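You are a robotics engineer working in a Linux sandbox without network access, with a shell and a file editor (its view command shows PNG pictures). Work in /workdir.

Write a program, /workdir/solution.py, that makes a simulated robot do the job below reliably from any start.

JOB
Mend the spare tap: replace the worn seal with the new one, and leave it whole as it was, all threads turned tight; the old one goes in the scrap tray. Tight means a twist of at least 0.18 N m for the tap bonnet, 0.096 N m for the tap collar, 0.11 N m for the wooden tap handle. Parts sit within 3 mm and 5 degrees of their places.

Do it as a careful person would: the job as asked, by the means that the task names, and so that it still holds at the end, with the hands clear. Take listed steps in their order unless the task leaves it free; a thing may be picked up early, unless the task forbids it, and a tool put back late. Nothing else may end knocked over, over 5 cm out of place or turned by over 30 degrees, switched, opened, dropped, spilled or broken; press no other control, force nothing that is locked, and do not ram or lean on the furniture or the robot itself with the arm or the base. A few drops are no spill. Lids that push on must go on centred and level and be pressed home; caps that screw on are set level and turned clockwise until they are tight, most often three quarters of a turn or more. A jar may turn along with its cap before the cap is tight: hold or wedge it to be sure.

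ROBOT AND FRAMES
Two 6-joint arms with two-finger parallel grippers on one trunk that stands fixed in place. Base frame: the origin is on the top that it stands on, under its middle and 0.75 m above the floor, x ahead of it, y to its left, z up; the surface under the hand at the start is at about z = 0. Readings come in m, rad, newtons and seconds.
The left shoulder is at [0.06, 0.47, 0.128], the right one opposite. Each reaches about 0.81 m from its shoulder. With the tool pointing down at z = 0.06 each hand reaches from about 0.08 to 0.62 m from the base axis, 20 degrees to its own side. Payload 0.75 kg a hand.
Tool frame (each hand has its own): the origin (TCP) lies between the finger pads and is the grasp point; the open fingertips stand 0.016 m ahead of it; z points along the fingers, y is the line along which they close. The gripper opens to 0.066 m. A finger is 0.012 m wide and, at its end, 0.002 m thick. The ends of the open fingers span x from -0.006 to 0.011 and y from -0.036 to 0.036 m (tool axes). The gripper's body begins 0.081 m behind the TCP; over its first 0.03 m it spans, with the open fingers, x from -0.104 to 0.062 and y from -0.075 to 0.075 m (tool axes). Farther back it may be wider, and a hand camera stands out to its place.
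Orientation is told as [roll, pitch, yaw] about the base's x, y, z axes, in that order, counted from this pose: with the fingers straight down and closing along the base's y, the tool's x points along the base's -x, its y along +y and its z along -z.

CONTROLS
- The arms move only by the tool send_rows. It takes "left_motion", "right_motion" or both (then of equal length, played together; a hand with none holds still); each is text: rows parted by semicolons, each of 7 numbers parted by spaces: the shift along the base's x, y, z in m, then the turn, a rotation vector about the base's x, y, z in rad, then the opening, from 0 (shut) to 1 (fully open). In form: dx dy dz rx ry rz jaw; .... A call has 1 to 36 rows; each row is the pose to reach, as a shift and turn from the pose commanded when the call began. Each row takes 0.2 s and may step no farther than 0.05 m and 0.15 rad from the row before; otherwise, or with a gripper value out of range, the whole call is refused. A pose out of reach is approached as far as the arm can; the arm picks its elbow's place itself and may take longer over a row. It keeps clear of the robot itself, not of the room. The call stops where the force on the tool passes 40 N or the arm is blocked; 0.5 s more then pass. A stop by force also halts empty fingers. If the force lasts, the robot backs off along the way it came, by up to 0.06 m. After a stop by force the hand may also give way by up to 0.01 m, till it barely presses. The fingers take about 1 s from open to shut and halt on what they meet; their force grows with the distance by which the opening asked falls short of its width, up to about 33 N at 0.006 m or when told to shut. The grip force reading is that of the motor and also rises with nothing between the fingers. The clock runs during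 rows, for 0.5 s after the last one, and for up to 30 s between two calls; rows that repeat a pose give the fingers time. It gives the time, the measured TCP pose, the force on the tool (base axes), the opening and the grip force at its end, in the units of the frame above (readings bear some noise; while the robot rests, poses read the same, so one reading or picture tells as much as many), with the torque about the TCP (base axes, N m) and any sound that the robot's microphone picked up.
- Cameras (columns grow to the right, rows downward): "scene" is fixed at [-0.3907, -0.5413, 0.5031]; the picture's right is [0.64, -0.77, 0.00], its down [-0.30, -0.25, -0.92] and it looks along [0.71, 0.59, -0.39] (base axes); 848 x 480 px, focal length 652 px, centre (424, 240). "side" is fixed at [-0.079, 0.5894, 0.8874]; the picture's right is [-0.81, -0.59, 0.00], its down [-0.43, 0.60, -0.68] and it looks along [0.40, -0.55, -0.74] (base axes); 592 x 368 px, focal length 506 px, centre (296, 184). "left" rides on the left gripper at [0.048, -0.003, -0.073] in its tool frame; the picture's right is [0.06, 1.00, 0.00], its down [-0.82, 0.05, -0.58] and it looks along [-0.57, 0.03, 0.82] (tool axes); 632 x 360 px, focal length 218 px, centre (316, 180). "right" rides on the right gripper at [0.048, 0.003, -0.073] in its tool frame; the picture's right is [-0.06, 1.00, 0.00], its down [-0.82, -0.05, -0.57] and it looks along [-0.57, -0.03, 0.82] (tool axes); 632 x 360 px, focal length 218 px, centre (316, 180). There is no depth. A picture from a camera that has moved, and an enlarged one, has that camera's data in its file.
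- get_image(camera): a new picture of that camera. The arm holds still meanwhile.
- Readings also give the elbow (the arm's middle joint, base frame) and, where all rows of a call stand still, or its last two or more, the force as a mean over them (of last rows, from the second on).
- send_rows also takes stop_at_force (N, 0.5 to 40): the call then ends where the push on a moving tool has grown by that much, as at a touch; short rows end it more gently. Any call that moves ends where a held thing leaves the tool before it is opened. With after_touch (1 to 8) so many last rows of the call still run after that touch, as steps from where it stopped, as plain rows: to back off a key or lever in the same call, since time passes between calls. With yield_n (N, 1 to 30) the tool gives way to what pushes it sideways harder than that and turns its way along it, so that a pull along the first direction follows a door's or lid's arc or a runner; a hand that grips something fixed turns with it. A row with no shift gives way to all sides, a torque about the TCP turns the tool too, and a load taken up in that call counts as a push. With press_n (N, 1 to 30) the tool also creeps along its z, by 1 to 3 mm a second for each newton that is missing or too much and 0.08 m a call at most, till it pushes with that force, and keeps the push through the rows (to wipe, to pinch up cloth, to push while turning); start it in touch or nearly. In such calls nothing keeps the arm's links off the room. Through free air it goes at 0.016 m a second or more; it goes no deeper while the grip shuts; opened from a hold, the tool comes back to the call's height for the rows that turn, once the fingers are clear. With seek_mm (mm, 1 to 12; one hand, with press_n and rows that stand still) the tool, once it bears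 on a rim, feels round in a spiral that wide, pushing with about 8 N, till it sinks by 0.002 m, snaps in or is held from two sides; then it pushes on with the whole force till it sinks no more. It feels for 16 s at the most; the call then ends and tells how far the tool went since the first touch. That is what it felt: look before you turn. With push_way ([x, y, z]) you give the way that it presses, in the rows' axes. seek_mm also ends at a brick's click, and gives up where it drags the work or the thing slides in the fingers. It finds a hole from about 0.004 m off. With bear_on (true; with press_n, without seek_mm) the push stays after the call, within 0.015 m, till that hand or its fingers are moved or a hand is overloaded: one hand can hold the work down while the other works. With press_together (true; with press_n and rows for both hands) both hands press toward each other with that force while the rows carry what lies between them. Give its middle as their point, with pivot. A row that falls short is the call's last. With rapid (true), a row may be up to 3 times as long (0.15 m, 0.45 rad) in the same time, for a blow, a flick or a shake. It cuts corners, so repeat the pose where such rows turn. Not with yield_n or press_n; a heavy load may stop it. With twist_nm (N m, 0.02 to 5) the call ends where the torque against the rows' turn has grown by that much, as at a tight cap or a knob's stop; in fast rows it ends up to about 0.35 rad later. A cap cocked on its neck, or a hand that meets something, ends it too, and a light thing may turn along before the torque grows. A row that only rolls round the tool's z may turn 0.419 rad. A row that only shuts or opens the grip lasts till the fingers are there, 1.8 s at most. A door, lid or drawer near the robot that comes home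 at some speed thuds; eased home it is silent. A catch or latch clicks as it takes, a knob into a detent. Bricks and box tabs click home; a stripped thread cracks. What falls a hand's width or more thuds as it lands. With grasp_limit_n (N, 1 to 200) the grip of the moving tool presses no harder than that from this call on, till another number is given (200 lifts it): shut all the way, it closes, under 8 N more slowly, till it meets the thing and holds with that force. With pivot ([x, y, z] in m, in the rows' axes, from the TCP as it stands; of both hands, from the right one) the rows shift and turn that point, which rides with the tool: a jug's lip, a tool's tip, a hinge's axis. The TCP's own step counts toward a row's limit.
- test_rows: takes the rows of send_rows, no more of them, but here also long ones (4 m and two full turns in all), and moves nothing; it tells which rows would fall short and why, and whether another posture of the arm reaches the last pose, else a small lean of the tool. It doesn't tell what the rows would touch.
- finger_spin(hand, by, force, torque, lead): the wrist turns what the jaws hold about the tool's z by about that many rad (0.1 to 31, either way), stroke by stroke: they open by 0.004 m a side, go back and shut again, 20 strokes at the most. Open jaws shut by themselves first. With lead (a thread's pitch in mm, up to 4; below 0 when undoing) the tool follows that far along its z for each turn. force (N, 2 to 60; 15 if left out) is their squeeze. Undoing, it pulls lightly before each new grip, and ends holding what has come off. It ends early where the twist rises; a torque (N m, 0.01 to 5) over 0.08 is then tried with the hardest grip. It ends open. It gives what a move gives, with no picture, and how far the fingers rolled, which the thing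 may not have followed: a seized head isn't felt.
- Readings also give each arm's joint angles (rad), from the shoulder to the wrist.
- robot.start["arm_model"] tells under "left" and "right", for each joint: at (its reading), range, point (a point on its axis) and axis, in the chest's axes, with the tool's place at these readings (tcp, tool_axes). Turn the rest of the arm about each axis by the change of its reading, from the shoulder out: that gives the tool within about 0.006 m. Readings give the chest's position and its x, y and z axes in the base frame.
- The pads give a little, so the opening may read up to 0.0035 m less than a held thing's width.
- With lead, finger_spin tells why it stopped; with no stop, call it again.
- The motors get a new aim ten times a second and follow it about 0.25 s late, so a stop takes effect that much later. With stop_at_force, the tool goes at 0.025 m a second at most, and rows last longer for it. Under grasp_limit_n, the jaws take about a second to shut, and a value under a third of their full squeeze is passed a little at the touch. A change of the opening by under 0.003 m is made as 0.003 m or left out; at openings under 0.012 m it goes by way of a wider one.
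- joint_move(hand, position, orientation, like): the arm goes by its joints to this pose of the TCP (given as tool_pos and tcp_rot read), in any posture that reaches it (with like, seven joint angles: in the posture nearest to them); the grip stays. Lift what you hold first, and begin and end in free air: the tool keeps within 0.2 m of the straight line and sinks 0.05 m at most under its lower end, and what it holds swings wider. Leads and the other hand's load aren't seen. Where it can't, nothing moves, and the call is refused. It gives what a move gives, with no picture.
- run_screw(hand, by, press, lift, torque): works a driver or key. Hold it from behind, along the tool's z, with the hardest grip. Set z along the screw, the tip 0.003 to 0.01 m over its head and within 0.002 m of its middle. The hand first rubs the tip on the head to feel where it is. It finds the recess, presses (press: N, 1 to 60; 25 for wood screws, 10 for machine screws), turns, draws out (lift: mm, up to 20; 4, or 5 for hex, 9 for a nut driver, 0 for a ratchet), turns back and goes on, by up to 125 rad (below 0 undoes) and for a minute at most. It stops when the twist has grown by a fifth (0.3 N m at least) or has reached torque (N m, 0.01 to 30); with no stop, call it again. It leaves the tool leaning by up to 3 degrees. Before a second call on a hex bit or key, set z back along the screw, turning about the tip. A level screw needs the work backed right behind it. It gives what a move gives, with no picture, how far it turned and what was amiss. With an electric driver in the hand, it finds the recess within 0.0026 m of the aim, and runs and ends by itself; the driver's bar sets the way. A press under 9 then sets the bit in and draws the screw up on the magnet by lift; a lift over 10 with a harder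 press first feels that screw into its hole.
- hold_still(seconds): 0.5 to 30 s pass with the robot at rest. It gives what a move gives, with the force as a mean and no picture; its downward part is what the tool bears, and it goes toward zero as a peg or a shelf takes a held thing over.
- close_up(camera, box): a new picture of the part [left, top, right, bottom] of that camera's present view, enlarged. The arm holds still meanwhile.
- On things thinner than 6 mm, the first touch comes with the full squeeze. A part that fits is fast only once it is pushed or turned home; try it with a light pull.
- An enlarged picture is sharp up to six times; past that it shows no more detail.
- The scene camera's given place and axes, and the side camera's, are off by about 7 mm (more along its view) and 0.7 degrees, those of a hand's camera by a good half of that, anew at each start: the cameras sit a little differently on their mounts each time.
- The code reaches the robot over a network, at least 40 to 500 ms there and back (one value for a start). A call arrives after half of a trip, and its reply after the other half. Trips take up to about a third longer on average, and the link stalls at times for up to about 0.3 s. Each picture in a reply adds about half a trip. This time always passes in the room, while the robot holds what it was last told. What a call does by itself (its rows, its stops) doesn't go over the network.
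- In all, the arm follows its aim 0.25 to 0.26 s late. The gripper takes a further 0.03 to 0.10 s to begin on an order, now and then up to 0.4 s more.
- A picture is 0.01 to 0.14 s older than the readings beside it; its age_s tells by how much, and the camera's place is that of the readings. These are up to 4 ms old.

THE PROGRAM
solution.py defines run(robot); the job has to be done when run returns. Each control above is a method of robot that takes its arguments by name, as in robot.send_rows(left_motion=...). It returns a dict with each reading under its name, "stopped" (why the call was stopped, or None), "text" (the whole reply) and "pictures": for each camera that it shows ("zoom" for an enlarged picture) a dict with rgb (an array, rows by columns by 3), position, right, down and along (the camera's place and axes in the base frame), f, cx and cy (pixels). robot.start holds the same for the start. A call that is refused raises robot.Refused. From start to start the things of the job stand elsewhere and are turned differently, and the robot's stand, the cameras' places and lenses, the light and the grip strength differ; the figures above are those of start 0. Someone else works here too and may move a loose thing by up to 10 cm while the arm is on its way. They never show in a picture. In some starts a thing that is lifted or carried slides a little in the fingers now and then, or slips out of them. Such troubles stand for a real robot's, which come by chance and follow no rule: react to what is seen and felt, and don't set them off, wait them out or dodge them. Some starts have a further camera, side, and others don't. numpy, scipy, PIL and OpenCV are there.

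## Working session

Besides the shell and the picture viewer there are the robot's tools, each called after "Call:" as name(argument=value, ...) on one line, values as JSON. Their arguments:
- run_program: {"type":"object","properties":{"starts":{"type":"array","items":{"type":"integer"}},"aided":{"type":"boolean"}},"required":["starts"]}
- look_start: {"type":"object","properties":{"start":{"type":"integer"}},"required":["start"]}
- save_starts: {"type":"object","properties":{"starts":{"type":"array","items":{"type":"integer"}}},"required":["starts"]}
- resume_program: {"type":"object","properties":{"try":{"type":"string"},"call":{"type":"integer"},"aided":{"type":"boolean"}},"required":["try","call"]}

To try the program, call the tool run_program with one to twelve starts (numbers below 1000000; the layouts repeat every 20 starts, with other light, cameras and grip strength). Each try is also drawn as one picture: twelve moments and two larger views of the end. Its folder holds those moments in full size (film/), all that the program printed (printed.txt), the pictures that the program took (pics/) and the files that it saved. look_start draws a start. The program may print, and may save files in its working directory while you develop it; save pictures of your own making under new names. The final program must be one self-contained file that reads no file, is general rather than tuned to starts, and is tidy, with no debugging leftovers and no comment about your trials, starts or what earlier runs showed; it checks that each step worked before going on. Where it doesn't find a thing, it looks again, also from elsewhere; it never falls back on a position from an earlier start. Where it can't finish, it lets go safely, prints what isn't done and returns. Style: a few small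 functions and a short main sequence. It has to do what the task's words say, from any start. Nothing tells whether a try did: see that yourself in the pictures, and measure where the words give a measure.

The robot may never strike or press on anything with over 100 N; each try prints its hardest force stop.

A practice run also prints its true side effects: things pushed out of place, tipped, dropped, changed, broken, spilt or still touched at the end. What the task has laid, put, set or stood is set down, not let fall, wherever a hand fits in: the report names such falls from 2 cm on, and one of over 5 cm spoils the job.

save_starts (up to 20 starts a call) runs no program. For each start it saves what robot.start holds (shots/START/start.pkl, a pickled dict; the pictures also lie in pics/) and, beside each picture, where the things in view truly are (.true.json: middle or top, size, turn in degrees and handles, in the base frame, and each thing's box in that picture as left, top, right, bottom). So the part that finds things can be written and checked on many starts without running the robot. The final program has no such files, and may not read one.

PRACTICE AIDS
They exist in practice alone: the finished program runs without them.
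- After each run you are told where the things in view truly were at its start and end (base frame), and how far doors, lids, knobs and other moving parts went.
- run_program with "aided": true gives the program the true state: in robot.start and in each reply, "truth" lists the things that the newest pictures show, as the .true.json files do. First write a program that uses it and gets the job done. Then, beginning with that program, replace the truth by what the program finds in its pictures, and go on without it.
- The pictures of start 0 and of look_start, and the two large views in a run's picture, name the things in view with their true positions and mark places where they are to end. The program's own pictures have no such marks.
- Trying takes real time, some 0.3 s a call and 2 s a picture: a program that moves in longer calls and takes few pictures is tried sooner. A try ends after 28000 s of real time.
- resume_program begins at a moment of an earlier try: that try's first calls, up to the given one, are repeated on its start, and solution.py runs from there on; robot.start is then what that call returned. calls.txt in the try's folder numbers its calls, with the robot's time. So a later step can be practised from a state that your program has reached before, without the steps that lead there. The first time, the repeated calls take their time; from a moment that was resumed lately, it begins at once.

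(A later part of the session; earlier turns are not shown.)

```bash
cd /workdir && ls && ls dev && cat dev/final.sh && wc -l dev/*.py && ls runs | tail -20
```

```text
dev
mont.py
pics
runs
shots
solution.py
start0
tools_starts.py
ba.py
ba2.py
ba3.py
build.sh
c.py
calib.py
core.py
dbg.py
emb.sh
exp.py
f.sh
fault.py
final.sh
job.py
lg.sh
lib0.py
maps.py
moves.py
near.py
off.py
old
res.py
stances.py
steps
sum.sh
sv.py
vision.py
#!/bin/bash
cd /workdir; cat dev/core.py dev/vision.py dev/calib.py dev/maps.py dev/job.py > solution.py; python3 -c "import solution"; wc solution.py
  108 dev/ba.py
   33 dev/ba2.py
   44 dev/ba3.py
    7 dev/c.py
   93 dev/calib.py
  254 dev/core.py
  110 dev/dbg.py
   28 dev/exp.py
   24 dev/fault.py
  738 dev/job.py
   23 dev/lib0.py
  108 dev/maps.py
   15 dev/moves.py
   29 dev/near.py
   62 dev/off.py
    8 dev/res.py
   26 dev/stances.py
    9 dev/sv.py
   87 dev/vision.py
 1806 total
040_start273
040_start276
040_start278
040_start287
041_start273
042_start273
043_start273
044_start220
044_start221
044_start223
044_start224
044_start225
044_start227
044_start229
044_start252
044_start255
044_start262
044_start271
044_start278
045_start223
```

```bash
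cd /workdir && cat dev/core.py dev/vision.py
```

```text
"""Mend the spare tap: take it apart, scrap the worn seal, and build it up again on the new one.

Each arm corrects its readings from its own pictures and finds the parts by fitting their outlines to enlarged ones.
The right arm works on the tap; the left one takes the worn seal to the tray. A step that fails is begun again after
a fresh look. Lengths are in m and angles in rad, except that shapes are given in mm.
"""
import itertools
from dataclasses import dataclass

import cv2
import numpy as np
from scipy.optimize import least_squares
from scipy.spatial.transform import Rotation

UP = np.array([0., 0., 1.])
STANDING, DOWN = np.eye(3), np.diag([-1., 1., -1.])     # axes of an upright part, and of a tool that points down
FINGERTIPS = np.array([0.0034, 0, 0.016])               # the point between the fingers' ends, in the tool's frame
SPAN = 0.066                                            # the full opening
JOINTS = [0, 1, 3, 4, 5, 6]                             # the joint readings that move
LAG = np.array([1.5, 11.5, 6.0]) / 1000                 # how far friction keeps the first three behind their command
SAG = 0.0185                                            # how far its weight tilts the hand back toward the shoulder
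LEAN = 0.014                                            # the lean of the hand that is put up with in fine moves


class Trouble(Exception):
    """A step did not work."""


# Geometry

def rot(vector):
    return Rotation.from_rotvec(vector).as_matrix()


def vec(matrix):
    return Rotation.from_matrix(matrix).as_rotvec()


def norm(v):
    return np.linalg.norm(v, axis=-1)


def unit(v):
    return v / (norm(v)[..., None] + 1e-12)


def at(place, z):
    return np.array([place[0], place[1], z])


def heading(angle):
    return np.stack([np.cos(angle), np.sin(angle), 0 * angle], -1)


def upright(yaw):
    return rot(yaw * UP) @ DOWN


def camera_axes(picture):
    return Rotation.from_matrix(np.array([picture[k] for k in ("right", "down", "along")]).T).as_matrix()


class View:
    """A picture with its camera's pose. Those made by an arm also know the tool's pose and opening."""

    def __init__(self, picture, place=None, axes=None, tool=None, gap=SPAN):
        self.rgb, self.f, self.tool, self.gap = picture["rgb"], picture["f"], tool, gap
        self.centre = np.array([picture["cx"], picture["cy"]]) - 0.5
        self.place = np.array(picture["position"]) if place is None else place
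        self.axes = camera_axes(picture) if axes is None else axes

    def pixel(self, points):
        seen = (points - self.place) @ self.axes
        return seen[..., :2] / np.maximum(seen[..., 2:], 1e-3) * self.f + self.centre

    def scale(self, point):
        return self.f / ((point - self.place) @ self.axes[:, 2])

    def shows(self, points):
        """Which points lie in the picture and are not hidden by the fingers."""
        pixels, (place, axes) = self.pixel(points), self.tool
        eye, rays = (self.place - place) @ axes, (points - self.place) @ axes
        _, y, z = np.moveaxis(eye + rays * eye[0] / np.maximum(-rays[..., :1], eye[0]), -1, 0)
        hidden = (abs(y) > self.gap / 2) & (z < 0.035)
        return ((pixels > 0) & (pixels < np.array(self.rgb.shape[1::-1]) - 1)).all(-1) & ~hidden

    def box(self, points, margin):
        """The part of the picture that holds some points, with a margin in m around them."""
        size, pixels = np.array(self.rgb.shape[1::-1]), self.pixel(points)
        room = margin * self.scale(points)[:, None]
        low, high = (pixels - room).min(0), (pixels + room).max(0)
        half = size * np.clip(((high - low) / size).max() / 2, 1 / 12, 1 / 2)
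        middle = np.clip((low + high) / 2, half, size - half)
        return [int(round(v)) for v in (*(middle - half), *(middle + half))]


class Arm:
    """One arm with its hand and camera. Poses are pairs of place and axes, corrected for the errors of the readings."""

    def __init__(self, robot, side):
        self.robot, self.side, self.reply = robot, side, robot.start
        self.model = robot.start["arm_model"][side]
        self.chest = np.array(robot.start["chest position"])
        self.shoulder = self.chest + self.model["point"][1]
        self.sign = 1 if side == "right" else -1
        self.errors = np.zeros(13)      # of six joints, the camera's place and axes, and the sag of the wrist
        self.lead = np.zeros(3)         # how far the command of the first three joints is ahead of them
        self.jaw, self.stopped = 1.0, ""
        self.picture = robot.start["pictures"][side]
        place, axes = self.reading()
        self.mount = axes.T @ (self.picture["position"] - place), axes.T @ camera_axes(self.picture)

    def get(self, name):
        return np.array(self.reply[f"{self.side}_{name}"])

    def reading(self):
        return self.get("tool_pos"), Rotation.from_euler("xyz", self.get("tcp_rot")).as_matrix() @ DOWN

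    def jacobian(self):
        turn, shift, columns = np.eye(3), np.zeros(3), []
        change = self.get("joint angles") - self.model["at"]
        for k in JOINTS:
            axis, point = np.array(self.model["axis"][k]), self.chest + self.model["point"][k]
            columns.append([*np.cross(turn @ axis, self.get("tool_pos") - turn @ point - shift), *turn @ axis])
            step = rot(axis * change[k])
            turn, shift = turn @ step, shift + turn @ (point - step @ point)
        return np.array(columns).T

    def corrected(self, place, axes, jacobian):
        sag = np.cross(UP, axes[:, 2]) @ jacobian[3:] * [0, 0, 0, 1, 1, 0]
        twist = jacobian @ (self.errors[:6] + self.errors[12] * sag)
        return place + twist[:3], rot(twist[3:]) @ axes

    def pose(self):
        return self.corrected(*self.reading(), self.jacobian())

    def camera(self, place, axes):
        return place + axes @ (self.mount[0] + self.errors[6:9]), axes @ self.mount[1] @ rot(self.errors[9:12])

    def view(self, picture, jacobian):
        axes = camera_axes(picture) @ self.mount[1].T
        tool = self.corrected(picture["position"] - axes @ self.mount[0], axes, jacobian)
        return View(picture, *self.camera(*tool), tool, self.get("finger_gap"))

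    def look(self, points=None, margin=0.0):
        """A new view from the hand, enlarged round some points if they are given."""
        if points is None:
            picture = self.picture = self.robot.get_image(camera=self.side)["pictures"][self.side]
        else:
            box = View(self.picture, *self.camera(*self.pose())).box(points, margin)
            picture = self.robot.close_up(camera=self.side, box=box)["pictures"]["zoom"]
        return self.view(picture, self.jacobian())

    def motion(self, rows):
        return {self.side + "_motion": "; ".join(" ".join(f"{v:.5f}" for v in (*row, self.jaw)) for row in rows)}

    def reaches(self, poses):
        """Whether the arm can follow some poses, turning the short way from each to the next."""
        rows = [np.zeros(6)]
        for pose in poses:
            row = self.off(*pose)
            rows.append(min(row, row - 2 * np.pi * np.r_[0, 0, 0, unit(row[3:])], key=lambda way: norm(way - rows[-1])))
        return "fall short" not in self.robot.test_rows(**self.motion(rows))["text"]

    def send(self, rows, **options):
        """Play rows of shift and turn and keep track of the command. An unasked stop or a lost grip is trouble."""
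        place, angles = self.get("tool_pos"), self.get("joint angles")
        self.reply = self.robot.send_rows(**self.motion(rows), **options)
        self.stopped = self.reply["stopped"] or ""
        moved = (self.get("joint angles") - angles)[JOINTS[:3]]
        lead = self.lead + self.joint_steps(place + rows[-1][:3] - self.get("tool_pos"))
        sliding = np.clip(np.minimum(abs(moved), np.sign(moved) * (lead - self.lead + moved)) / 0.015, 0, 1)
        lead += sliding * (np.sign(moved) * LAG - lead)
        if "press_n" in options:
            lead = LAG * np.clip(moved / 0.01, -1, 1)
        self.lead = np.zeros(3) if self.stopped else np.clip(lead, -LAG - 0.01, LAG + 0.01)
        if self.stopped and "asked" not in self.stopped and "seek_mm" not in options:
            raise Trouble(self.stopped.split(": ", 1)[-1].split(";")[0])
        if self.jaw == 0 and not self.holds():
            raise Trouble("the fingers are empty")

    def holds(self):
        return self.jaw == 0 and self.get("finger_gap") > 0.012

    def blocked(self, way):
        return self.get("force") @ unit(way) < -18

    def grip(self, gap):
        self.jaw = gap / SPAN
        self.send([np.zeros(6)])

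    def wrist(self):
        return self.get("joint angles")[6]

    def aim(self):
        """The way that a downward tool is commanded to point."""
        place, axes = self.reading()
        return unit(axes[:, 2] + SAG * heading(self.bearing(place)))

    def roll(self, to, pace=0.41, about=0.0, wait=0, **options):
        """Roll the wrist to an angle, round a line that lies `about` off the TCP along the tool's x."""
        angle, offset = to - self.wrist(), about * self.pose()[1][:, 0]
        turns = np.outer([0] * wait + list(np.linspace(0, angle, int(abs(angle) / pace) + 2)[1:]), self.aim())
        try:
            self.send([np.r_[offset - rot(turn) @ offset, turn] for turn in turns], **options)
        except self.robot.Refused:
            if pace < 0.15:
                raise
            self.roll(to, 0.149, about, min(wait, 1), **options)

    def joint_steps(self, shift):
        return np.linalg.lstsq(self.jacobian()[:3, :3], shift, rcond=0.02)[0]

    def shift(self, shift, turn=(0, 0, 0), pace=0.03, **options):
        twist = np.r_[shift, turn]
        count = int(max(norm(twist[:3]) / pace, norm(twist[3:]) / 0.14)) + 1
        self.send([twist * (k + 1) / count for k in range(count)], **options)

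    def off(self, place, axes):
        """The shift and turn that would take the tool to a pose."""
        now, turned = self.pose()
        return np.r_[place - now, vec(axes @ turned.T)]

    def go(self, place, axes, **options):
        self.shift(*np.split(self.off(place, axes), 2), **options)

    def nudge(self, twist, lean=LEAN):
        """A small step. The shoulder sticks most, so it rests where a slight lean of the hand does as well."""
        jacobian, weights = self.jacobian(), np.array([1, 1, 1, 0.01, 0.01, 0.01])
        steps = np.linalg.lstsq(jacobian * weights[:, None] * [1, 0, 1, 1, 1, 1], twist * weights, rcond=1e-4)[0]
        if norm((jacobian @ steps - twist)[3:5]) > lean:
            steps = np.linalg.lstsq(jacobian, twist, rcond=0.01)[0]
        way, share = np.sign(steps[:3]), np.minimum(abs(steps[:3]) / 0.003, 1)
        extra = way * np.maximum(LAG - way * self.lead, 0) * share - self.lead * (share < 0.01)
        self.shift(*np.split(0.8 * jacobian @ (steps + np.r_[extra, 0, 0, 0]), 2), pace=0.01)

    def relax(self):
        """Bring the command to where the arm is, so that it pushes on nothing."""
        self.shift(*np.split(-self.jacobian()[:, :3] @ self.lead, 2))

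    def settle(self, place, axes, within):
        """Nudge the tool till it is at a pose and at rest, or bears on something."""
        before = self.off(place, axes)
        for _ in range(8):
            twist = self.off(place, axes)
            resting, before = abs(twist[2] - before[2]) < 2 * within + 0.001, twist
            if resting and norm(twist[:3] * [1, 1, 0.6]) < within and norm(twist[3:5]) < 1.3 * LEAN:
                return
            if self.blocked(twist[:3]):
                return self.relax()
            self.nudge(twist)

    def bearing(self, place):
        return np.arctan2(place[1] - self.shoulder[1], place[0] - self.shoulder[0])


# Fitting outlines to pictures

def half_way(shape):
    return (shape[0][0][1] + shape[0][-1][1]) / 2000


def outline(shape, eye):
    """Short pieces (middles and spans, m) of the edges that a turned shape shows to an eye, in the shape's own frame."""
    profile, rims, eye = np.array(shape[0], float), shape[1], eye * 1000
    toward, far = np.arctan2(eye[1], eye[0]), max(norm(eye[:2]), 1e-6)
    (r, z), (dr, dz) = profile[:-1].T, np.diff(profile, axis=0).T
    grazing = np.arccos(np.clip((r + dr / (dz + 1e-9) * (eye[2] - z)) / far, -1, 1))
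    grazing = np.r_[np.pi * (eye[2] < z[0]), grazing, np.pi * (eye[2] > profile[-1, 1])]
    lines = []
    for k, side in itertools.product(range(len(r)), (-1, 1)):
        if 0 < grazing[k + 1] < np.pi:
            radii, heights = np.linspace(profile[k], profile[k + 1], int(dz[k] / 1.5) + 2).T
            lines.append(radii[:, None] * heading(toward + side * grazing[k + 1]) + heights[:, None] * UP)
    arcs = [(*corner, *sorted(grazing[k:k + 2])) for k, corner in enumerate(profile) if tuple(corner) not in rims]
    for (radius, height, first, last), side in itertools.product(arcs + [(*rim, 0, np.pi) for rim in rims], (-1, 1)):
        angles = toward + side * np.linspace(first, last, int((last - first) * radius) + 1)
        lines.append(radius * heading(angles) + height * UP)
    points = np.concatenate([(line[1:] + line[:-1]) / 2 for line in lines])
    spans = np.concatenate([np.diff(line, axis=0) for line in lines])
    probes = points[:, None] + unit(eye - points)[:, None] * np.geomspace(0.7, 100, 24)[:, None]
    hidden = (norm(probes[..., :2]) < np.interp(probes[..., 2], profile[:, 1], profile[:, 0], 0, 0) - 0.1).any(1)
    return points[~hidden] / 1000, spans[~hidden] / 1000


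def edge_field(view, blur):
    """Direction of the colour edges as a doubled angle, weighted by how clear they are."""
    smooth = cv2.GaussianBlur(np.sqrt(view.rgb.astype(np.float32) + 10), (0, 0), blur)
    gx, gy = (cv2.Sobel(smooth, -1, k, 1 - k) * blur / 8 for k in (1, 0))
    field = np.dstack([(gx * gx - gy * gy).sum(2), (2 * gx * gy).sum(2)])
    size = np.sqrt(norm(field))[..., None] + 1e-6
    return (field / size / (size + 0.15)).astype(np.float32)


def sample(image, pixels):
    return cv2.remap(image, pixels.astype(np.float32), None, cv2.INTER_LINEAR)


def edge_match(view, field, shape, poses, axes):
    """How well a shape's outline lies on the edges, from 0 to 1, for poses given as place of its middle and small tilt."""
    middle, half = poses[:, :3].mean(0), half_way(shape)
    points, spans = outline(shape, (view.place - middle) @ axes + half * UP)
    points, spans = (points - half * UP) @ axes.T, spans @ axes.T
    pixels = view.pixel(middle + points)
    u, v = (view.pixel(middle + points + spans) - pixels).T
    length = np.hypot(u, v) + 1e-9
    weight = view.shows(middle + points) / length
    found = sample(field, view.pixel(poses[:, None, :3] + points + np.cross(poses[:, None, 3:], points)))
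    return found.reshape(len(poses), -1) @ (np.c_[v * v - u * u, -2 * u * v] * weight[:, None]).ravel() / (weight @ length ** 2 + 1)


def fit(views, shape, guess, span, axes=STANDING, lean=0.0):
    """Foot, axes and score of a shape that lies within span (x, y, z) of a guess and may be tilted a little from its axes."""
    span, random, half = np.array(span, float), np.random.default_rng(0), half_way(shape)
    step, middle = max(0.001, span.max() / 18, lean * half), guess + half * axes[:, 2]
    counts = 2 * np.ceil(span / step / [1, 1, 2]).astype(int) + 1
    poses = np.stack(np.meshgrid(*map(np.linspace, middle - span, middle + span, counts), 0, 0, 0), -1).reshape(-1, 6)
    for size in np.geomspace(step, 0.0001, 4):
        fields = [edge_field(view, max(0.9, 0.35 * size * view.scale(middle))) for view in views]
        jitter = np.r_[np.eye(6)[:3] * np.r_[span > 0, 0, 0, 0], np.c_[np.zeros((2, 3)), axes.T[:2]] * lean / step] * size / 2
        for _ in range(3):
            scores = np.mean([edge_match(view, field, shape, poses, axes) for view, field in zip(views, fields)], 0)
            best = poses[np.argsort(-scores)[:12]]
            steps = random.normal(size=(300, 12)) @ (best - best[0]) / 3 + random.normal(size=(300, 5)) @ jitter * random.random((300, 1))
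            poses = np.r_[best[:1], best[0] + steps]
            poses[:, :3] = np.clip(poses[:, :3], middle - span - step, middle + span + step)
    axes = rot(best[0, 3:]) @ axes
    return best[0, :3] - half * axes[:, 2], axes, scores.max()


def wire(corners):
    """Points (m) along the line through some corners (mm)."""
    corners = np.array(corners) / 1000
    return np.concatenate([np.linspace(a, b, int(norm(b - a) / 0.004) + 1, endpoint=False) for a, b in zip(corners, corners[1:])])


def wire_match(view, field, points):
    """How well the line through some points lies on the edges."""
    pixels = view.pixel(points)
    u, v = unit(np.gradient(pixels, axis=0)).T
    return ((sample(field, pixels[None])[0] * np.c_[v * v - u * u, -2 * u * v]).sum(1) * view.shows(points)).mean()
```

```bash
cd /workdir && cat dev/calib.py dev/maps.py
```

```text
# Correcting an arm's readings

# Poses to look round from: bearing and distance from the shoulder, height, roll, pitch and yaw.
SURVEY = [(0.00, 0.22, 0.36, 0.1, 0.0, -1.0), (0.30, 0.22, 0.36, 0.0, 0.2, -1.7), (0.30, 0.32, 0.36, 0.0, 0.0, -1.3),
          (0.75, 0.36, 0.32, 0.0, 0.0, 0.0), (0.40, 0.30, 0.33, 0.45, -0.25, 0.3), (0.55, 0.18, 0.31, 0.1, -0.45, -0.6),
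          (1.10, 0.18, 0.34, 0.3, 0.0, -0.2), (1.40, 0.30, 0.31, -0.3, -0.3, 0.2), (1.35, 0.46, 0.32, 0.3, -0.4, -0.7),
          (1.15, 0.43, 0.30, 0.0, 0.1, 0.0), (1.05, 0.52, 0.33, 0.5, -0.1, 0.3), (1.05, 0.34, 0.31, -0.2, -0.45, 1.1),
          (0.80, 0.24, 0.30, -0.15, 0.2, 0.7), (0.50, 0.22, 0.36, 0.2, -0.3, 1.2), (0.55, 0.38, 0.32, 0.15, -0.1, 1.6),
          (0.80, 0.32, 0.31, 0.4, 0.25, 0.6), (0.95, 0.27, 0.31, 0.0, 0.0, 0.2)]
# Edges of a finger's inner face (x and z in the tool's frame), the fingers in a picture, and likely sizes of the errors.
FINGER_EDGES = np.array([[[18.1, -24], [12.1, 0]], [[8.1, 16], [-1.3, 16]], [[-1.3, 16], [-5.8, -9]]]) / 1000
FINGER_PIXELS = np.array([[[0, 165], [275, 110], [200, 360], [0, 360]], [[632, 155], [365, 108], [440, 360], [632, 360]]])
SPREAD = np.array([1e-4, .02, .02, .03, .03, .05, .005, .005, .005, .005, .005, .005, .005])


def features(view):
    """Rays to the corners and specks in a view, and marks to know them by."""
    mask = cv2.fillPoly(np.full(view.rgb.shape[:2], 255, np.uint8), FINGER_PIXELS, 0)
    sift = cv2.SIFT_create(1200, contrastThreshold=0.01, enable_precise_upscale=True)
    points, marks = sift.detectAndCompute(cv2.cvtColor(view.rgb, cv2.COLOR_RGB2GRAY), mask)
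    if len(points) < 2:
        raise Trouble("the camera shows nothing")
    flat = (np.array([p.pt for p in points]) - view.centre) / view.f
    return np.c_[flat, np.ones(len(flat))], np.sqrt(marks / marks.sum(1, keepdims=True))


def pair_up(views):
    """For pairs of views, the rays that lead to the same points."""
    found, pairs = [features(view) for view in views], []
    for i, j in itertools.combinations(range(len(views)), 2):
        near = cv2.BFMatcher().knnMatch(found[i][1], found[j][1], k=2)
        good = np.array([(a.queryIdx, a.trainIdx) for a, b in near if a.distance < 0.7 * b.distance])
        if len(good) >= 20:
            a, b = found[i][0][good[:, 0]], found[j][0][good[:, 1]]
            _, kept = cv2.findEssentialMat(a[:, :2], b[:, :2], np.eye(3), cv2.USAC_MAGSAC, 0.999, 1 / views[i].f)
            if kept is not None and kept.sum() >= 15:
                pairs.append((i, j, a[kept.ravel() > 0], b[kept.ravel() > 0]))
    if len(pairs) < 5:
        raise Trouble("the pictures have too little in common")
    return pairs


def ray_gaps(first, second, a, b):
    """By how many pixels paired rays from two views miss each other."""
    a, b, base = a @ first.axes.T, b @ second.axes.T, second.place - first.place
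    slopes = np.c_[(np.cross(b, base) @ first.axes)[:, :2], (np.cross(base, a) @ second.axes)[:, :2]]
    return first.f * (np.cross(a, b) @ base) / norm(slopes)


def sweep(arm):
    """Pictures of the arm's half of the table from many sides, each with the arm's Jacobian."""
    shots = []
    arm.grip(SPAN)
    for bearing, reach, z, roll, pitch, yaw in SURVEY:
        arm.go(at(arm.shoulder + reach * heading(arm.sign * bearing), z),
               rot([arm.sign * roll, pitch, 0]) @ upright(arm.sign * yaw))
        arm.look()
        shots.append((arm.picture, arm.jacobian()))
    return shots


def fingertips_seen(view, field):
    """The middles of the open fingers' ends in the tool's frame, and the pixels where a map of edges shows them."""
    shifts = np.stack(np.meshgrid(*[np.arange(-12, 12, 0.2)] * 2), -1).reshape(-1, 1, 2)
    tips, pixels = FINGERTIPS + [[0, -SPAN / 2, 0], [0, SPAN / 2, 0]], []
    for tip in tips:
        score = 0
        for first, last in view.pixel(np.insert(FINGER_EDGES, 1, tip[1], axis=2)):
            u, v = unit(last - first)
            score = score + sample(field, np.linspace(first, last, 14)[1:-1] + shifts).sum(1) @ [v * v - u * u, -2 * u * v]
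        pixels.append(view.pixel(tip) + shifts[score.argmax(), 0])
    return tips, np.array(pixels)


def calibrate(arm, shots):
    """Find the errors of the joints and of the camera's mount that make the pictures agree with each other and with the fingers."""
    pairs = pair_up([arm.view(*shot) for shot in shots])
    field = np.mean([edge_field(View(picture), 1.1) for picture, _ in shots], 0)

    def own_view():
        return View(shots[0][0], *arm.camera(np.zeros(3), np.eye(3)))

    def misfit(scaled, weight):
        arm.errors = scaled * SPREAD
        views = [arm.view(*shot) for shot in shots]
        gaps = np.concatenate([ray_gaps(views[i], views[j], a, b) for i, j, a, b in pairs]) / 0.4
        return np.r_[np.sign(gaps) * np.sqrt(np.log1p(gaps ** 2)), scaled, weight * (own_view().pixel(tips) - pixels).ravel()]

    for weight in (0, 30, 30, 30):
        tips, pixels = fingertips_seen(own_view(), field)
        arm.errors = least_squares(misfit, arm.errors / SPREAD, args=[weight]).x * SPREAD


# Maps of the table

CELL = 0.002
GROUND = np.stack(np.meshgrid(np.arange(-0.05, 0.7, CELL), np.arange(-0.75, 0.75, CELL), indexing="ij"), -1)


def ground_map(views, z):
    """A picture from straight above of what lies at height z: the median of all views, black where unseen."""
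    points, layers = np.dstack([GROUND, np.full(GROUND.shape[:2], z)]), []
    for view in views:
        rays = points - view.place
        seen = view.shows(points) & (norm(rays[..., :2]) < -1.4 * rays[..., 2])
        layers.append(np.where(seen[..., None], sample(view.rgb, view.pixel(points)), np.uint16(999)))
    layers = np.sort(layers, 0)
    count = (layers < 999).sum(0)
    return (np.take_along_axis(layers, count[None] // 2, 0)[0] * (count > 1)).astype(np.uint8)


def blurred(image, size):
    return cv2.GaussianBlur(image.astype(np.float32), (0, 0), size / CELL)


def away(*places):
    return np.min([norm(GROUND - place[:2]) for place in places], 0)


def under(image, points):
    """What a map shows at some places."""
    return sample(image, (points[None, :, 1::-1] - GROUND[0, 0, ::-1]) / CELL)[0]


def peaks(score, count=1, apart=0.03):
    """The places of the highest values of a map, some way apart."""
    places = []
    for _ in range(count):
        places.append(at(GROUND.reshape(-1, 2)[score.argmax()], 0))
        score = np.where(away(places[-1]) > apart, score, -np.inf)
    return places


def tint(colours):
    """Colour without its brightness; a camera's cast only shifts it."""
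    logs = np.log(colours + 10.0)
    return logs - logs.mean(-1, keepdims=True)


def table_colour(arm, ground):
    return np.median(ground[ground.any(2) & (away(arm.shoulder + [0.28, 0, 0]) < 0.15)], 0)


def bare(colours, table):
    return norm(tint(colours) - tint(table)) < 0.08


def clearance(arm, ground):
    """How far it is from each place to anything that is not bare table."""
    free = blurred(bare(ground, table_colour(arm, ground)) & ground.any(2), 0.003) > 0.5
    return cv2.distanceTransform(free.astype(np.uint8), cv2.DIST_L2, 5) * CELL


def dark_plates(arm, ground):
    """Where the tap's stand may be: broad patches, no brighter than the table and neither green nor brown."""
    table = table_colour(arm, ground)
    plate = ground.any(2) & (norm(tint(ground) - tint(table) - [0.075, -0.12, 0.045]) < 0.07) & (ground[..., 1] < 1.4 * table[1])
    return peaks(blurred(plate & (away(arm.shoulder) > 0.13), 0.045) * (away(arm.shoulder) < 0.65), 3, 0.05)


def yellow_tray(arm, views):
    """The corners of the scrap tray, at the height of its floor."""
    ground = ground_map(views, 0.02)
    yellow = (tint(ground) - tint(table_colour(arm, ground))) @ [0.7, 0, -0.7]
    for least in (0.27, 0.2, 0.42):
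        mask = cv2.dilate((yellow > least).astype(np.uint8), np.ones((3, 3)))
        patches = cv2.findContours(mask, cv2.RETR_EXTERNAL, cv2.CHAIN_APPROX_SIMPLE)[0]
        for box in map(cv2.minAreaRect, sorted(patches, key=cv2.contourArea, reverse=True)):
            if np.allclose(np.sort(box[1]) * CELL, [0.108, 0.138], atol=0.025):
                return np.array([at(GROUND[0, 0] + CELL * corner[::-1], 0.004) for corner in cv2.boxPoints(box)])
    raise Trouble("the tray is not to be seen")


def leaflet(arm, ground):
    """Points on the leaflet, which leans back from the near edge of a wide patch that is not bare table."""
    covered, found = np.where(bare(ground, table_colour(arm, ground)), -1.0, 1.0) * ground.any(2), []
    x, y = np.mgrid[-140:141, -140:141] * CELL
    for yaw in np.arange(-0.9, 0.9, 0.06):
        depth, side = x * np.cos(yaw) + y * np.sin(yaw), abs(y * np.cos(yaw) - x * np.sin(yaw))
        footprint = 2.0 * ((abs(depth - 0.05) < 0.05) & (side < 0.21)) - ((abs(depth - 0.035) < 0.065) & (side < 0.24))
        score = cv2.filter2D(covered, -1, footprint, borderType=cv2.BORDER_CONSTANT)
        found.append((score.max(), yaw, peaks(score)[0]))
    _, yaw, edge = max(found, key=lambda match: match[0])
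    face = np.array([(z / 2, y, z) for y in np.linspace(-0.21, 0.21, 22) for z in np.linspace(0, 0.265, 13)])
    return edge + face @ rot(yaw * UP).T


def red_specks(views):
    """A map that is high at small red things, on the table or as high as a peg."""
    reds = [(ground_map(views, z) @ [1, -1.3, 0]).clip(0) for z in (0.008, 0.03)]
    return np.max([blurred(red, 0.005) - blurred(red, 0.025) for red in reds], 0)


def new_specks(before, after, size):
    """A map that is high at round things of about a size that one ground map shows and an earlier one does not."""
    old, new = (np.dstack([tint(ground), 0.4 * np.log(ground[..., 1:2] + 10.0)]) for ground in (before, after))
    change = blurred(norm(new - old) * (blurred(before.any(2) & after.any(2), 0.004) > 0.99), size)
    xx, xy, yy = (cv2.Sobel(change, -1, *order) * (size / CELL) ** 2 for order in ((2, 0), (1, 1), (0, 2)))
    return np.tanh(4 * (-(xx + yy) / 2 - np.hypot((xx - yy) / 2, xy)))
```

```bash
cd /workdir && sed -n 1,370p dev/job.py
```

```text
# The things

@dataclass(eq=False)
class Part:
    """Shape is a turned profile and its visible rims, in mm. Seat is the height of its foot on the tap, grasp that of the
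    fingertips over its foot, room the opening that passes it freely, twist the torque that counts as tight, and bore the
    radius of a rim that only its underside has."""
    name: str
    shape: tuple
    seat: float
    grasp: float
    width: float
    room: float
    thread: float = 0.0
    pitch: float = 0.0
    twist: float = 0.0
    bore: float = 0.0


RING = [(11.25, 0), (11.25, 5.6), (10.95, 6)], [(10.95, 6), (4.6, 6)]
TAP = ([(10, 96), (10, 104), (10.8, 104), (10.8, 111), (10.3, 112), (3.75, 112), (3.75, 130), (4, 130), (4, 138),
        (3, 139.5), (3, 150.8), (2, 152)], [(10.3, 112), (2, 152)])
WORN = Part("worn seal", RING, 0.112, 0.002, 0.0225, 0.042)
SEAL = Part("new seal", RING, 0.112, 0.0015, 0.0225, 0.042)
WASHER = Part("washer", RING, 0.118, 0.0016, 0.0225, 0.042)
BONNET = Part("bonnet", ([(16.7, 0), (16.7, 17), (15.8, 18), (16, 21), (15.3, 22)], [(15.3, 22), (4.75, 22), (16.7, 0), (12.9, 0)]),
              0.106, 0.004, 0.034, 0.052, thread=0.0045, pitch=0.0015, twist=0.18, bore=0.0129)
COLLAR = Part("collar", ([(11.7, 0), (11.7, 11), (11.25, 12)], [(11.25, 12), (4.4, 12), (11.7, 0), (5.4, 0)]),
              0.134, 0.002, 0.024, 0.044, thread=0.00375, pitch=0.00125, twist=0.096, bore=0.0054)
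HANDLE = Part("handle", ([(9.6, 0), (9.6, 12), (10.05, 20), (11.6, 40), (13.4, 60), (14.5, 72), (15, 80), (13.8, 87), (7.9, 93)],
                         [(7.9, 93), (9.6, 12)]), 0.146, 0.024, 0.029, 0.064, thread=0.0045, pitch=0.001, twist=0.11)
# Edges of the tap's body and of the plate that carries it; x points from the stem to that plate.
STAND = wire([(61, -40, 11), (61, -23, 100), (45, -12, 85), (-30, -11, 85), (-42, -6, 52), (-42, 6, 52), (-30, 11, 85), (45, 12, 85),
              (50, 23, 100), (50, 40, 11), (50, -40, 11), (50, -23, 100), (50, -12, 110), (50, 12, 110), (61, 23, 100), (61, 40, 11)])
# Boxes round the shut hand, open to the rear: least and greatest x, greatest y and z in the tool's frame.
HAND = np.array([(-8, 14, 6, 16), (-17, 22, 14, -8), (-25, 30, 21, -28), (0, 62, 12, -45), (-35, 30, 76, -76), (-116, 0, 23, -104)]) / 1000
STEM_TOP, TRAVEL, HIGH = 0.152, 0.205, 0.3      # heights of the bare stem, for carrying, and for clearing the whole tap
STROKE = 2.5                                    # how far the wrist rolls to either side
FRICTION = 0.05                                 # what the wrist's own friction adds to the torque reading
SEEN, FOUND, SURE = 0.2, 0.28, 0.32             # scores that an outline must reach
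ATTEMPTS = 10


class Worker(Arm):
    """An arm with what it knows of the things, in its own frame. The list of parts on the tap is shared."""

    def __init__(self, robot, side, stack):
        super().__init__(robot, side)
        self.stack = stack
        self.places = {}            # foot and axes of each part that has been set down
        self.tap = self.facing = self.tray = self.leaflet = None
        self.levels = {}            # height of the table under the tap, as told by each threaded part while it was tight
        self.first = self.ground = self.red = None
        self.held = None            # foot and axes of the part in the hand, in the tool's frame
        self.near = None            # where the hand was when the present step last went wrong
        self.attempt = 0
        self.tried = []             # closing directions that have failed on the present part


def stacked(parts):
    """The shape of the tap with these parts on it."""
    profile, rims = TAP
    for part in parts:
        own, own_rims = ([(r, z + 1000 * part.seat) for r, z in points] for points in part.shape)
        (_, low), (_, high) = own[0], own[-1]
        radii, heights = np.transpose(profile)
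        below = [p for p in profile if p[1] < low] + [(np.interp(low - 0.01, heights, radii), low)]
        above = [p for p in profile if p[1] > high]
        profile = below + own + [(np.interp(high + 0.01, heights, radii), high)] * bool(above) + above
        rims = rims + own_rims
    return profile, rims


def on_stem(arm, foot):
    return norm((foot - arm.tap)[:2]) < 0.04 and 0.09 < (foot - arm.tap)[2] < STEM_TOP + 0.02


def lying(own):
    return abs(own[2, 2]) < 0.95


def tipped(yaw, tilt=np.pi / 2):
    return rot(yaw * UP) @ rot([0, tilt, 0])


def rest_on(part, place, own):
    """The foot of a part that rests with its middle over a place."""
    half = half_way(part.shape)
    return place + (part.width / 2 * norm(own[:2, 2]) + half * abs(own[2, 2])) * UP - half * own[:, 2]


# Moving about

def yaw_of(axes):
    return np.arctan2(-axes[0, 1], axes[1, 1])


def level(arm):
    return upright(yaw_of(arm.pose()[1]))


def tilted(yaw, lean):
    return rot(-lean * heading(yaw + np.pi / 2)) @ upright(yaw)


def drawn_back(place, axes):
    """Where a leaning hand gets to when it backs out along its fingers."""
    return place - np.clip(TRAVEL - place[2], 0, 0.12) * axes[:, 2] * (axes[2, 2] > -0.99)


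def follow(arm, poses):
    for pose in poses:
        if norm(arm.off(*pose)) > 0.015:
            arm.go(*pose)


def rise(arm):
    """Back out, go up to the height for travelling and unwind the wrist."""
    place, axes = arm.pose()
    back = drawn_back(place, axes)
    follow(arm, [(back, axes), (at(back, max(back[2], TRAVEL)), axes)])
    if abs(arm.wrist()) > 1 and axes[2, 2] < -0.99:
        arm.roll(0)


def route(arm, place, axes):
    """Poses that swing round the shoulder, short of the leaflet, then reach out and come in along the fingers."""
    now, height, end = arm.pose()[0], max(place[2], TRAVEL), drawn_back(place, axes)
    poses = [(at(end, height), axes), (end, axes), (place, axes)]
    first, last = arm.bearing(now), arm.bearing(place)
    if abs(last - first) < 0.3 and norm(arm.off(place, axes)[3:]) < 1:
        return poses
    swing = np.linspace(first, last, int(abs(last - first) / 0.8) + 2)
    return [(at(arm.shoulder + 0.28 * heading(angle), height), upright(angle)) for angle in swing] + poses


def travel(arm, place, axes):
    rise(arm)
    follow(arm, route(arm, place, axes))


def home(arm):
    travel(arm, at(arm.shoulder + [0.22, 0, 0], HIGH + 0.02), upright(0))


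def slide(arm, place, axes, step=0.004, way=UP, slack=0.003):
    """Go along a straight way in short corrected steps, to its end or to a stop within some slack of it."""
    for _ in range(40):
        twist = arm.off(place, axes)
        far = twist[:3] @ way
        blocked = arm.blocked(far * way)
        if abs(far) < (slack if blocked else 0.001):
            return
        if blocked:
            break
        twist[:3] += (np.clip(far, -step, step) - far) * way
        arm.nudge(twist, lean=0)
    raise Trouble("something is in the way")


def strain(arm, place, axes):
    """How hard it is for the arm to get to a pose: too far off, too close, or with the tool in line with the forearm."""
    wrist, back = np.array([place, drawn_back(place, axes)]) - 0.2 * axes[:, 2] - arm.shoulder
    slope = np.arcsin(unit(wrist)[2]) - np.arccos(min(norm(wrist) / 0.606, 1))
    forearm = np.cos(slope) * unit(at(wrist, 0)) + np.sin(slope) * UP
    beyond = max(norm(wrist) - 0.55, norm(back) - 0.55, 0.16 - norm(wrist), 0)
    return 100 * beyond + 3 * max(0.4 - np.arccos(forearm @ axes[:, 2]), 0)


def obstacles(arm, stem=True):
    """Points on the leaflet, the tap, its stand and the parts that have been set down, and the room to leave round each."""
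    points = [arm.tap + STAND @ arm.facing.T, arm.tap + wire([(0, 0, 70), (0, 0, 148 if stem else 110)])]
    for part, (foot, own) in arm.places.items():
        points.append(np.linspace(foot, foot + 2 * half_way(part.shape) * own[:, 2], 6))
    return np.concatenate([arm.leaflet, *points]), np.repeat([0.05, 0.022], [len(arm.leaflet), sum(map(len, points))])


def crowding(things, part, place, axes):
    """A cost that grows as the hand, coming in along its fingers to a pose, gets near some obstacles."""
    points, room = things
    (x, y, z), (back, front, side, ahead) = ((points - place) @ axes).T[..., None], HAND.T
    gaps = np.max([back - x, x - front, abs(y) - side - part.room / 2 * (ahead > -0.04), z - ahead], 0).min(1)
    return 2.2 * max(1 - (gaps / room).min(), 0) if gaps.min() > 0.002 else np.inf


def cheapest(arm, options):
    """Of some options (cost, tool axes, places to go to), the axes and places of the cheapest that the arm can follow."""
    rise(arm)
    for cost, axes, places in sorted(options, key=lambda option: option[0])[:150]:
        if cost < np.inf and arm.reaches(route(arm, places[0], axes) + [(place, axes) for place in places[1:]]):
            return axes, places
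    raise Trouble("the hand cannot get there")


# Finding things

def enlarged(arm, shape, guess, span, own=STANDING):
    radii, heights = np.transpose(shape[0]) / 1000
    return arm.look(guess + heights[:, None] * own[:, 2], radii.max() + span)


def sight(arm, shape, guess, span=0.004, depth=0.0, own=STANDING, earlier=()):
    """Where a shape is near a guess, from an enlarged picture."""
    place, _, score = fit([enlarged(arm, shape, guess, span, own), *earlier], shape, guess, [span, span, depth], own)
    if score < SEEN:
        raise Trouble("not seen where it should be")
    return place


def overlook(arm, shape, guess, span):
    """Two enlarged pictures of a place, from high up and from two sides. After a failure the sides change."""
    target, views = guess + half_way(shape) * UP, []
    reach, bearing = max(norm((target - arm.shoulder)[:2]) - 0.15, 0.2), arm.sign * np.clip(arm.sign * arm.bearing(target), -1, 1.25)
    for side in np.array([-0.06, 0.06]) + arm.sign * (0, 0, -0.12, 0.1)[arm.attempt % 4]:
        eye = at(arm.shoulder + reach * heading(bearing + side / max(reach, 0.3)), HIGH + 0.01)
        along = unit(target - 0.015 * heading(bearing) - eye)
        across = unit(np.cross(heading(bearing), along))
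        arm.go(eye, np.c_[np.cross(across, along), across, along])
        views.append(enlarged(arm, shape, guess, span))
    return views


def colour_fits(arm, view, part, foot, own=STANDING):
    """Set against the table, the collar and handle are brownish; of the rings, one is red, one light and one dark."""
    rim = 0.0102 * heading(np.linspace(0, 2 * np.pi, 40)) @ own.T + foot + (half_way(part.shape) - 0.0015) * own[:, 2]
    colours, table = sample(view.rgb, view.pixel(rim)[None])[0], table_colour(arm, arm.ground)
    red, brown = np.percentile((tint(colours) - tint(table)) @ [[1, 1], [-1, 0], [0, -1]], 80, axis=0)
    light = np.percentile(colours[:, 1], 60) > min(1.12 * table[1], 235)
    if part.thread:
        return (brown > 0.55) == (part is not BONNET)
    return part is (SEAL if red > 0.44 else WASHER if light else WORN)


def find_tap(arm, part):
    """Find the tap and, if a step has gone wrong, see whether the part is on it."""
    rest = [other for other in arm.stack if other is not part]
    for guess in [arm.tap] * (arm.tap is not None) + dark_plates(arm, arm.ground):
        views = overlook(arm, stacked(rest + [part]), guess, 0.035)
        place, _, score = max((fit(views, stacked(parts), guess, [0.035, 0.035, 0.006]) for parts in (rest, rest + [part])),
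                              key=lambda found: found[2])
        if score > FOUND - 0.02:
            seat = place + (part.seat + part.thread / 2) * UP
            foot, _, score = fit(views, part.shape, seat, [0.002, 0.002, 0.006 + part.thread / 2])
            on = score > FOUND and abs(foot - seat)[2] < 0.003 + part.thread / 2 and colour_fits(arm, views[0], part, foot)
            if arm.near is not None:
                arm.stack[:] = rest + [part] * bool(on)
            return at(place, np.median([*arm.levels.values()] or place[2]))
    raise Trouble("the tap is not to be seen")


def upside_down(views, part, foot):
    """Whether a part whose foot would be uppermost shows the rim of its underside there."""
    rim = foot + part.bore * heading(np.linspace(0, 2 * np.pi, 60))
    return np.mean([wire_match(view, edge_field(view, 0.9), rim) for view in views]) > 0.27


def standing(views, part, middle, span):
    """Foot, axes and score of a part that stands on either of its ends with its middle near a place."""
    half = half_way(part.shape)
    upward = fit(views, part.shape, middle - half * UP, span)
    downward = fit(views, part.shape, middle + half * UP, span, DOWN) if part.bore else None
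    return downward if downward and downward[2] > upward[2] - 0.1 and upside_down(views, part, downward[0]) else upward


def stance(views, part, guess, span):
    """Foot, axes and score of a part that rests near a place: standing, on its head, on its side or propped up."""
    foot, own, score = standing(views, part, guess + (0.012 + half_way(part.shape)) * UP, [span, span, 0.016])
    if score > 0.6:
        return foot, own, score
    tilts = [np.pi / 2] if part is HANDLE else [np.pi / 2, 1.0, 0.5]
    sides = [tipped(yaw, tilt) for yaw in np.linspace(0, 2 * np.pi, 24, endpoint=False) for tilt in tilts]
    fits = [fit(views, part.shape, rest_on(part, guess + 0.005 * UP, side), [span, span, 0.009], side, 0.1) for side in sides]
    place, side, _ = max(fits, key=lambda pose: pose[2])
    place, side, match = fit(views, part.shape, place, [0.002] * 3, side, 0.1)
    return (place, side, match - 0.1) if match - 0.1 > score else (foot, own, score)


def find_loose(arm, part):
    """Look closely at the small things that are new on the table, or red, and at the stem, till one shows the part."""
    score = arm.red if part is SEAL else new_specks(arm.first, arm.ground, 0.4 * part.width)
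    for place, _ in arm.places.values():
        score = score * (away(place) > 0.022)
    if part is not WORN and arm.tray is not None:
        score = score * (away(arm.tray.mean(0)) > 0.09)
    if arm.near is not None:
        score = score * (0.1 * arm.attempt + np.exp(-away(arm.near) / 0.12))
    score = score * (0.13 < away(arm.shoulder)) * (away(arm.shoulder) < 0.68)
    guesses = [(guess, max(0.02, 1.2 * half_way(part.shape))) for guess in peaks(score, 5)]
    if arm.near is not None:
        guesses += [(at(arm.near, 0), 0.05), (arm.tap + 0.125 * UP, 0.012)]
    best = None, None, SURE + 0.04
    for guess, span in guesses:
        home(arm)
        views = overlook(arm, part.shape, guess, span + half_way(part.shape))
        foot, own, match = stance(views, part, guess, span)
        if match > best[2] and colour_fits(arm, views[0], part, foot, own):
            best = foot, own, match
        if best[2] > 0.55:
            break
    if best[0] is None:
        raise Trouble("not found")
    return best[:2]


def take_stock(arm, part):
    """Map the arm's half of the table, and forget where the part was unless it is on the tap."""
    shots = sweep(arm)
    if arm.first is None:
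        calibrate(arm, shots)
    views = [arm.view(*shot) for shot in shots]
    arm.ground, arm.red = ground_map(views, 0.006), red_specks(views)
    arm.leaflet = leaflet(arm, arm.ground)
    if arm.first is None:
        arm.first = arm.ground
    if part is WORN:
        arm.tray = yellow_tray(arm, views)
    if part in arm.places:
        arm.near = arm.places.pop(part)[0]
    arm.tap = find_tap(arm, part)
    fields = [edge_field(view, 1.1) for view in views]
    arm.facing = max((rot(yaw * UP) for yaw in np.arange(0, 2 * np.pi, 0.05)),
                     key=lambda own: sum(wire_match(*seen, arm.tap + STAND @ own.T) for seen in zip(views, fields)))


def free_spot(arm, part):
    """A bare place in front of the shoulder: farther out if the hand must lean, and farthest for standing the handle."""
    room = np.min([clearance(arm, arm.ground), away(arm.shoulder) - 0.21, away(*arm.leaflet[::3]) - 0.08], 0)
    for other, (place, _) in arm.places.items():
        room = np.minimum(room, away(place) - 0.09 * (HANDLE in (part, other)))
    reach = 0.44 if part is HANDLE and righting_lean(arm, part)[1] else 0.36 if abs(askew(arm.held[1])) > 0.3 else 0.28
    return peaks(np.minimum(room, 0.07) - 0.1 * away(arm.shoulder + [reach, 0, 0]))[0]


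# Taking parts

def grasp_place(part, foot, axes, own=STANDING):
    """Where the TCP goes to hold a part. Leaning fingers hold it with their lower corner; a lying handle by its thick end."""
    half, corner = half_way(part.shape), 0.0027 * np.clip(-axes[2, 0] / 0.3, -1, 1)
    along, height = (max(half, 2 * half - 0.018), -0.006) if lying(own) else (half, part.grasp - half)
    return foot + along * own[:, 2] + height * UP - axes @ (FINGERTIPS + [corner, 0, 0])


def askew(own):
    """The lean of the tool that would stand a part upright, given its axes in the tool's frame."""
    return np.arctan2(-own[0, 2], -own[2, 2])


def stations(arm, part, foot, axes, own, side):
    """Two places to look at a part from, and the one to grasp it at. The standing handle is met from the side."""
    place = grasp_place(part, foot, axes, own)
    if part is HANDLE and not lying(own):
        return place + 0.05 * at(axes[:, 0], 0) + 0.085 * UP, place + 0.05 * at(axes[:, 0], 0) + 0.03 * UP, place
    if part in arm.stack:
        hover, back = place + (STEM_TOP + 0.014 - part.seat) * UP, 0.015 * UP + 0.02 * at(axes[:, 0], 0)
    else:
        hover, back = place - 0.04 * axes[:, 2], -0.015 * axes[:, 2]
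    return hover + back + 0.045 * side * axes[:, 1], hover, place


def grasps(arm, part, foot, own):
    """The ways to take a part, with costs for what is hard for the arm, near to other things or tried before."""
    bearing, free, things = arm.bearing(foot), clearance(arm, arm.ground), obstacles(arm, stem=not on_stem(arm, foot))
    turns, leans = np.linspace(-2.8, 2.8, 29), [-0.6, -0.4, -0.2, 0, 0.2, 0.4, 0.55, 0.7]
    if part in arm.stack:
        turns, leans = [0], np.arange(0, 0.75, 0.05) if part is WORN else [0]
    elif lying(own):
        turns = np.angle(complex(*own[:2, 2]) * np.array([1, -1]) / np.exp(1j * bearing)).clip(-2.85, 2.85)
    tips = FINGERTIPS + [(x, side * (part.room / 2 + y), 0) for x in (-0.006, 0.006) for y in (-0.003, 0.004) for side in (-1, 1)]
```

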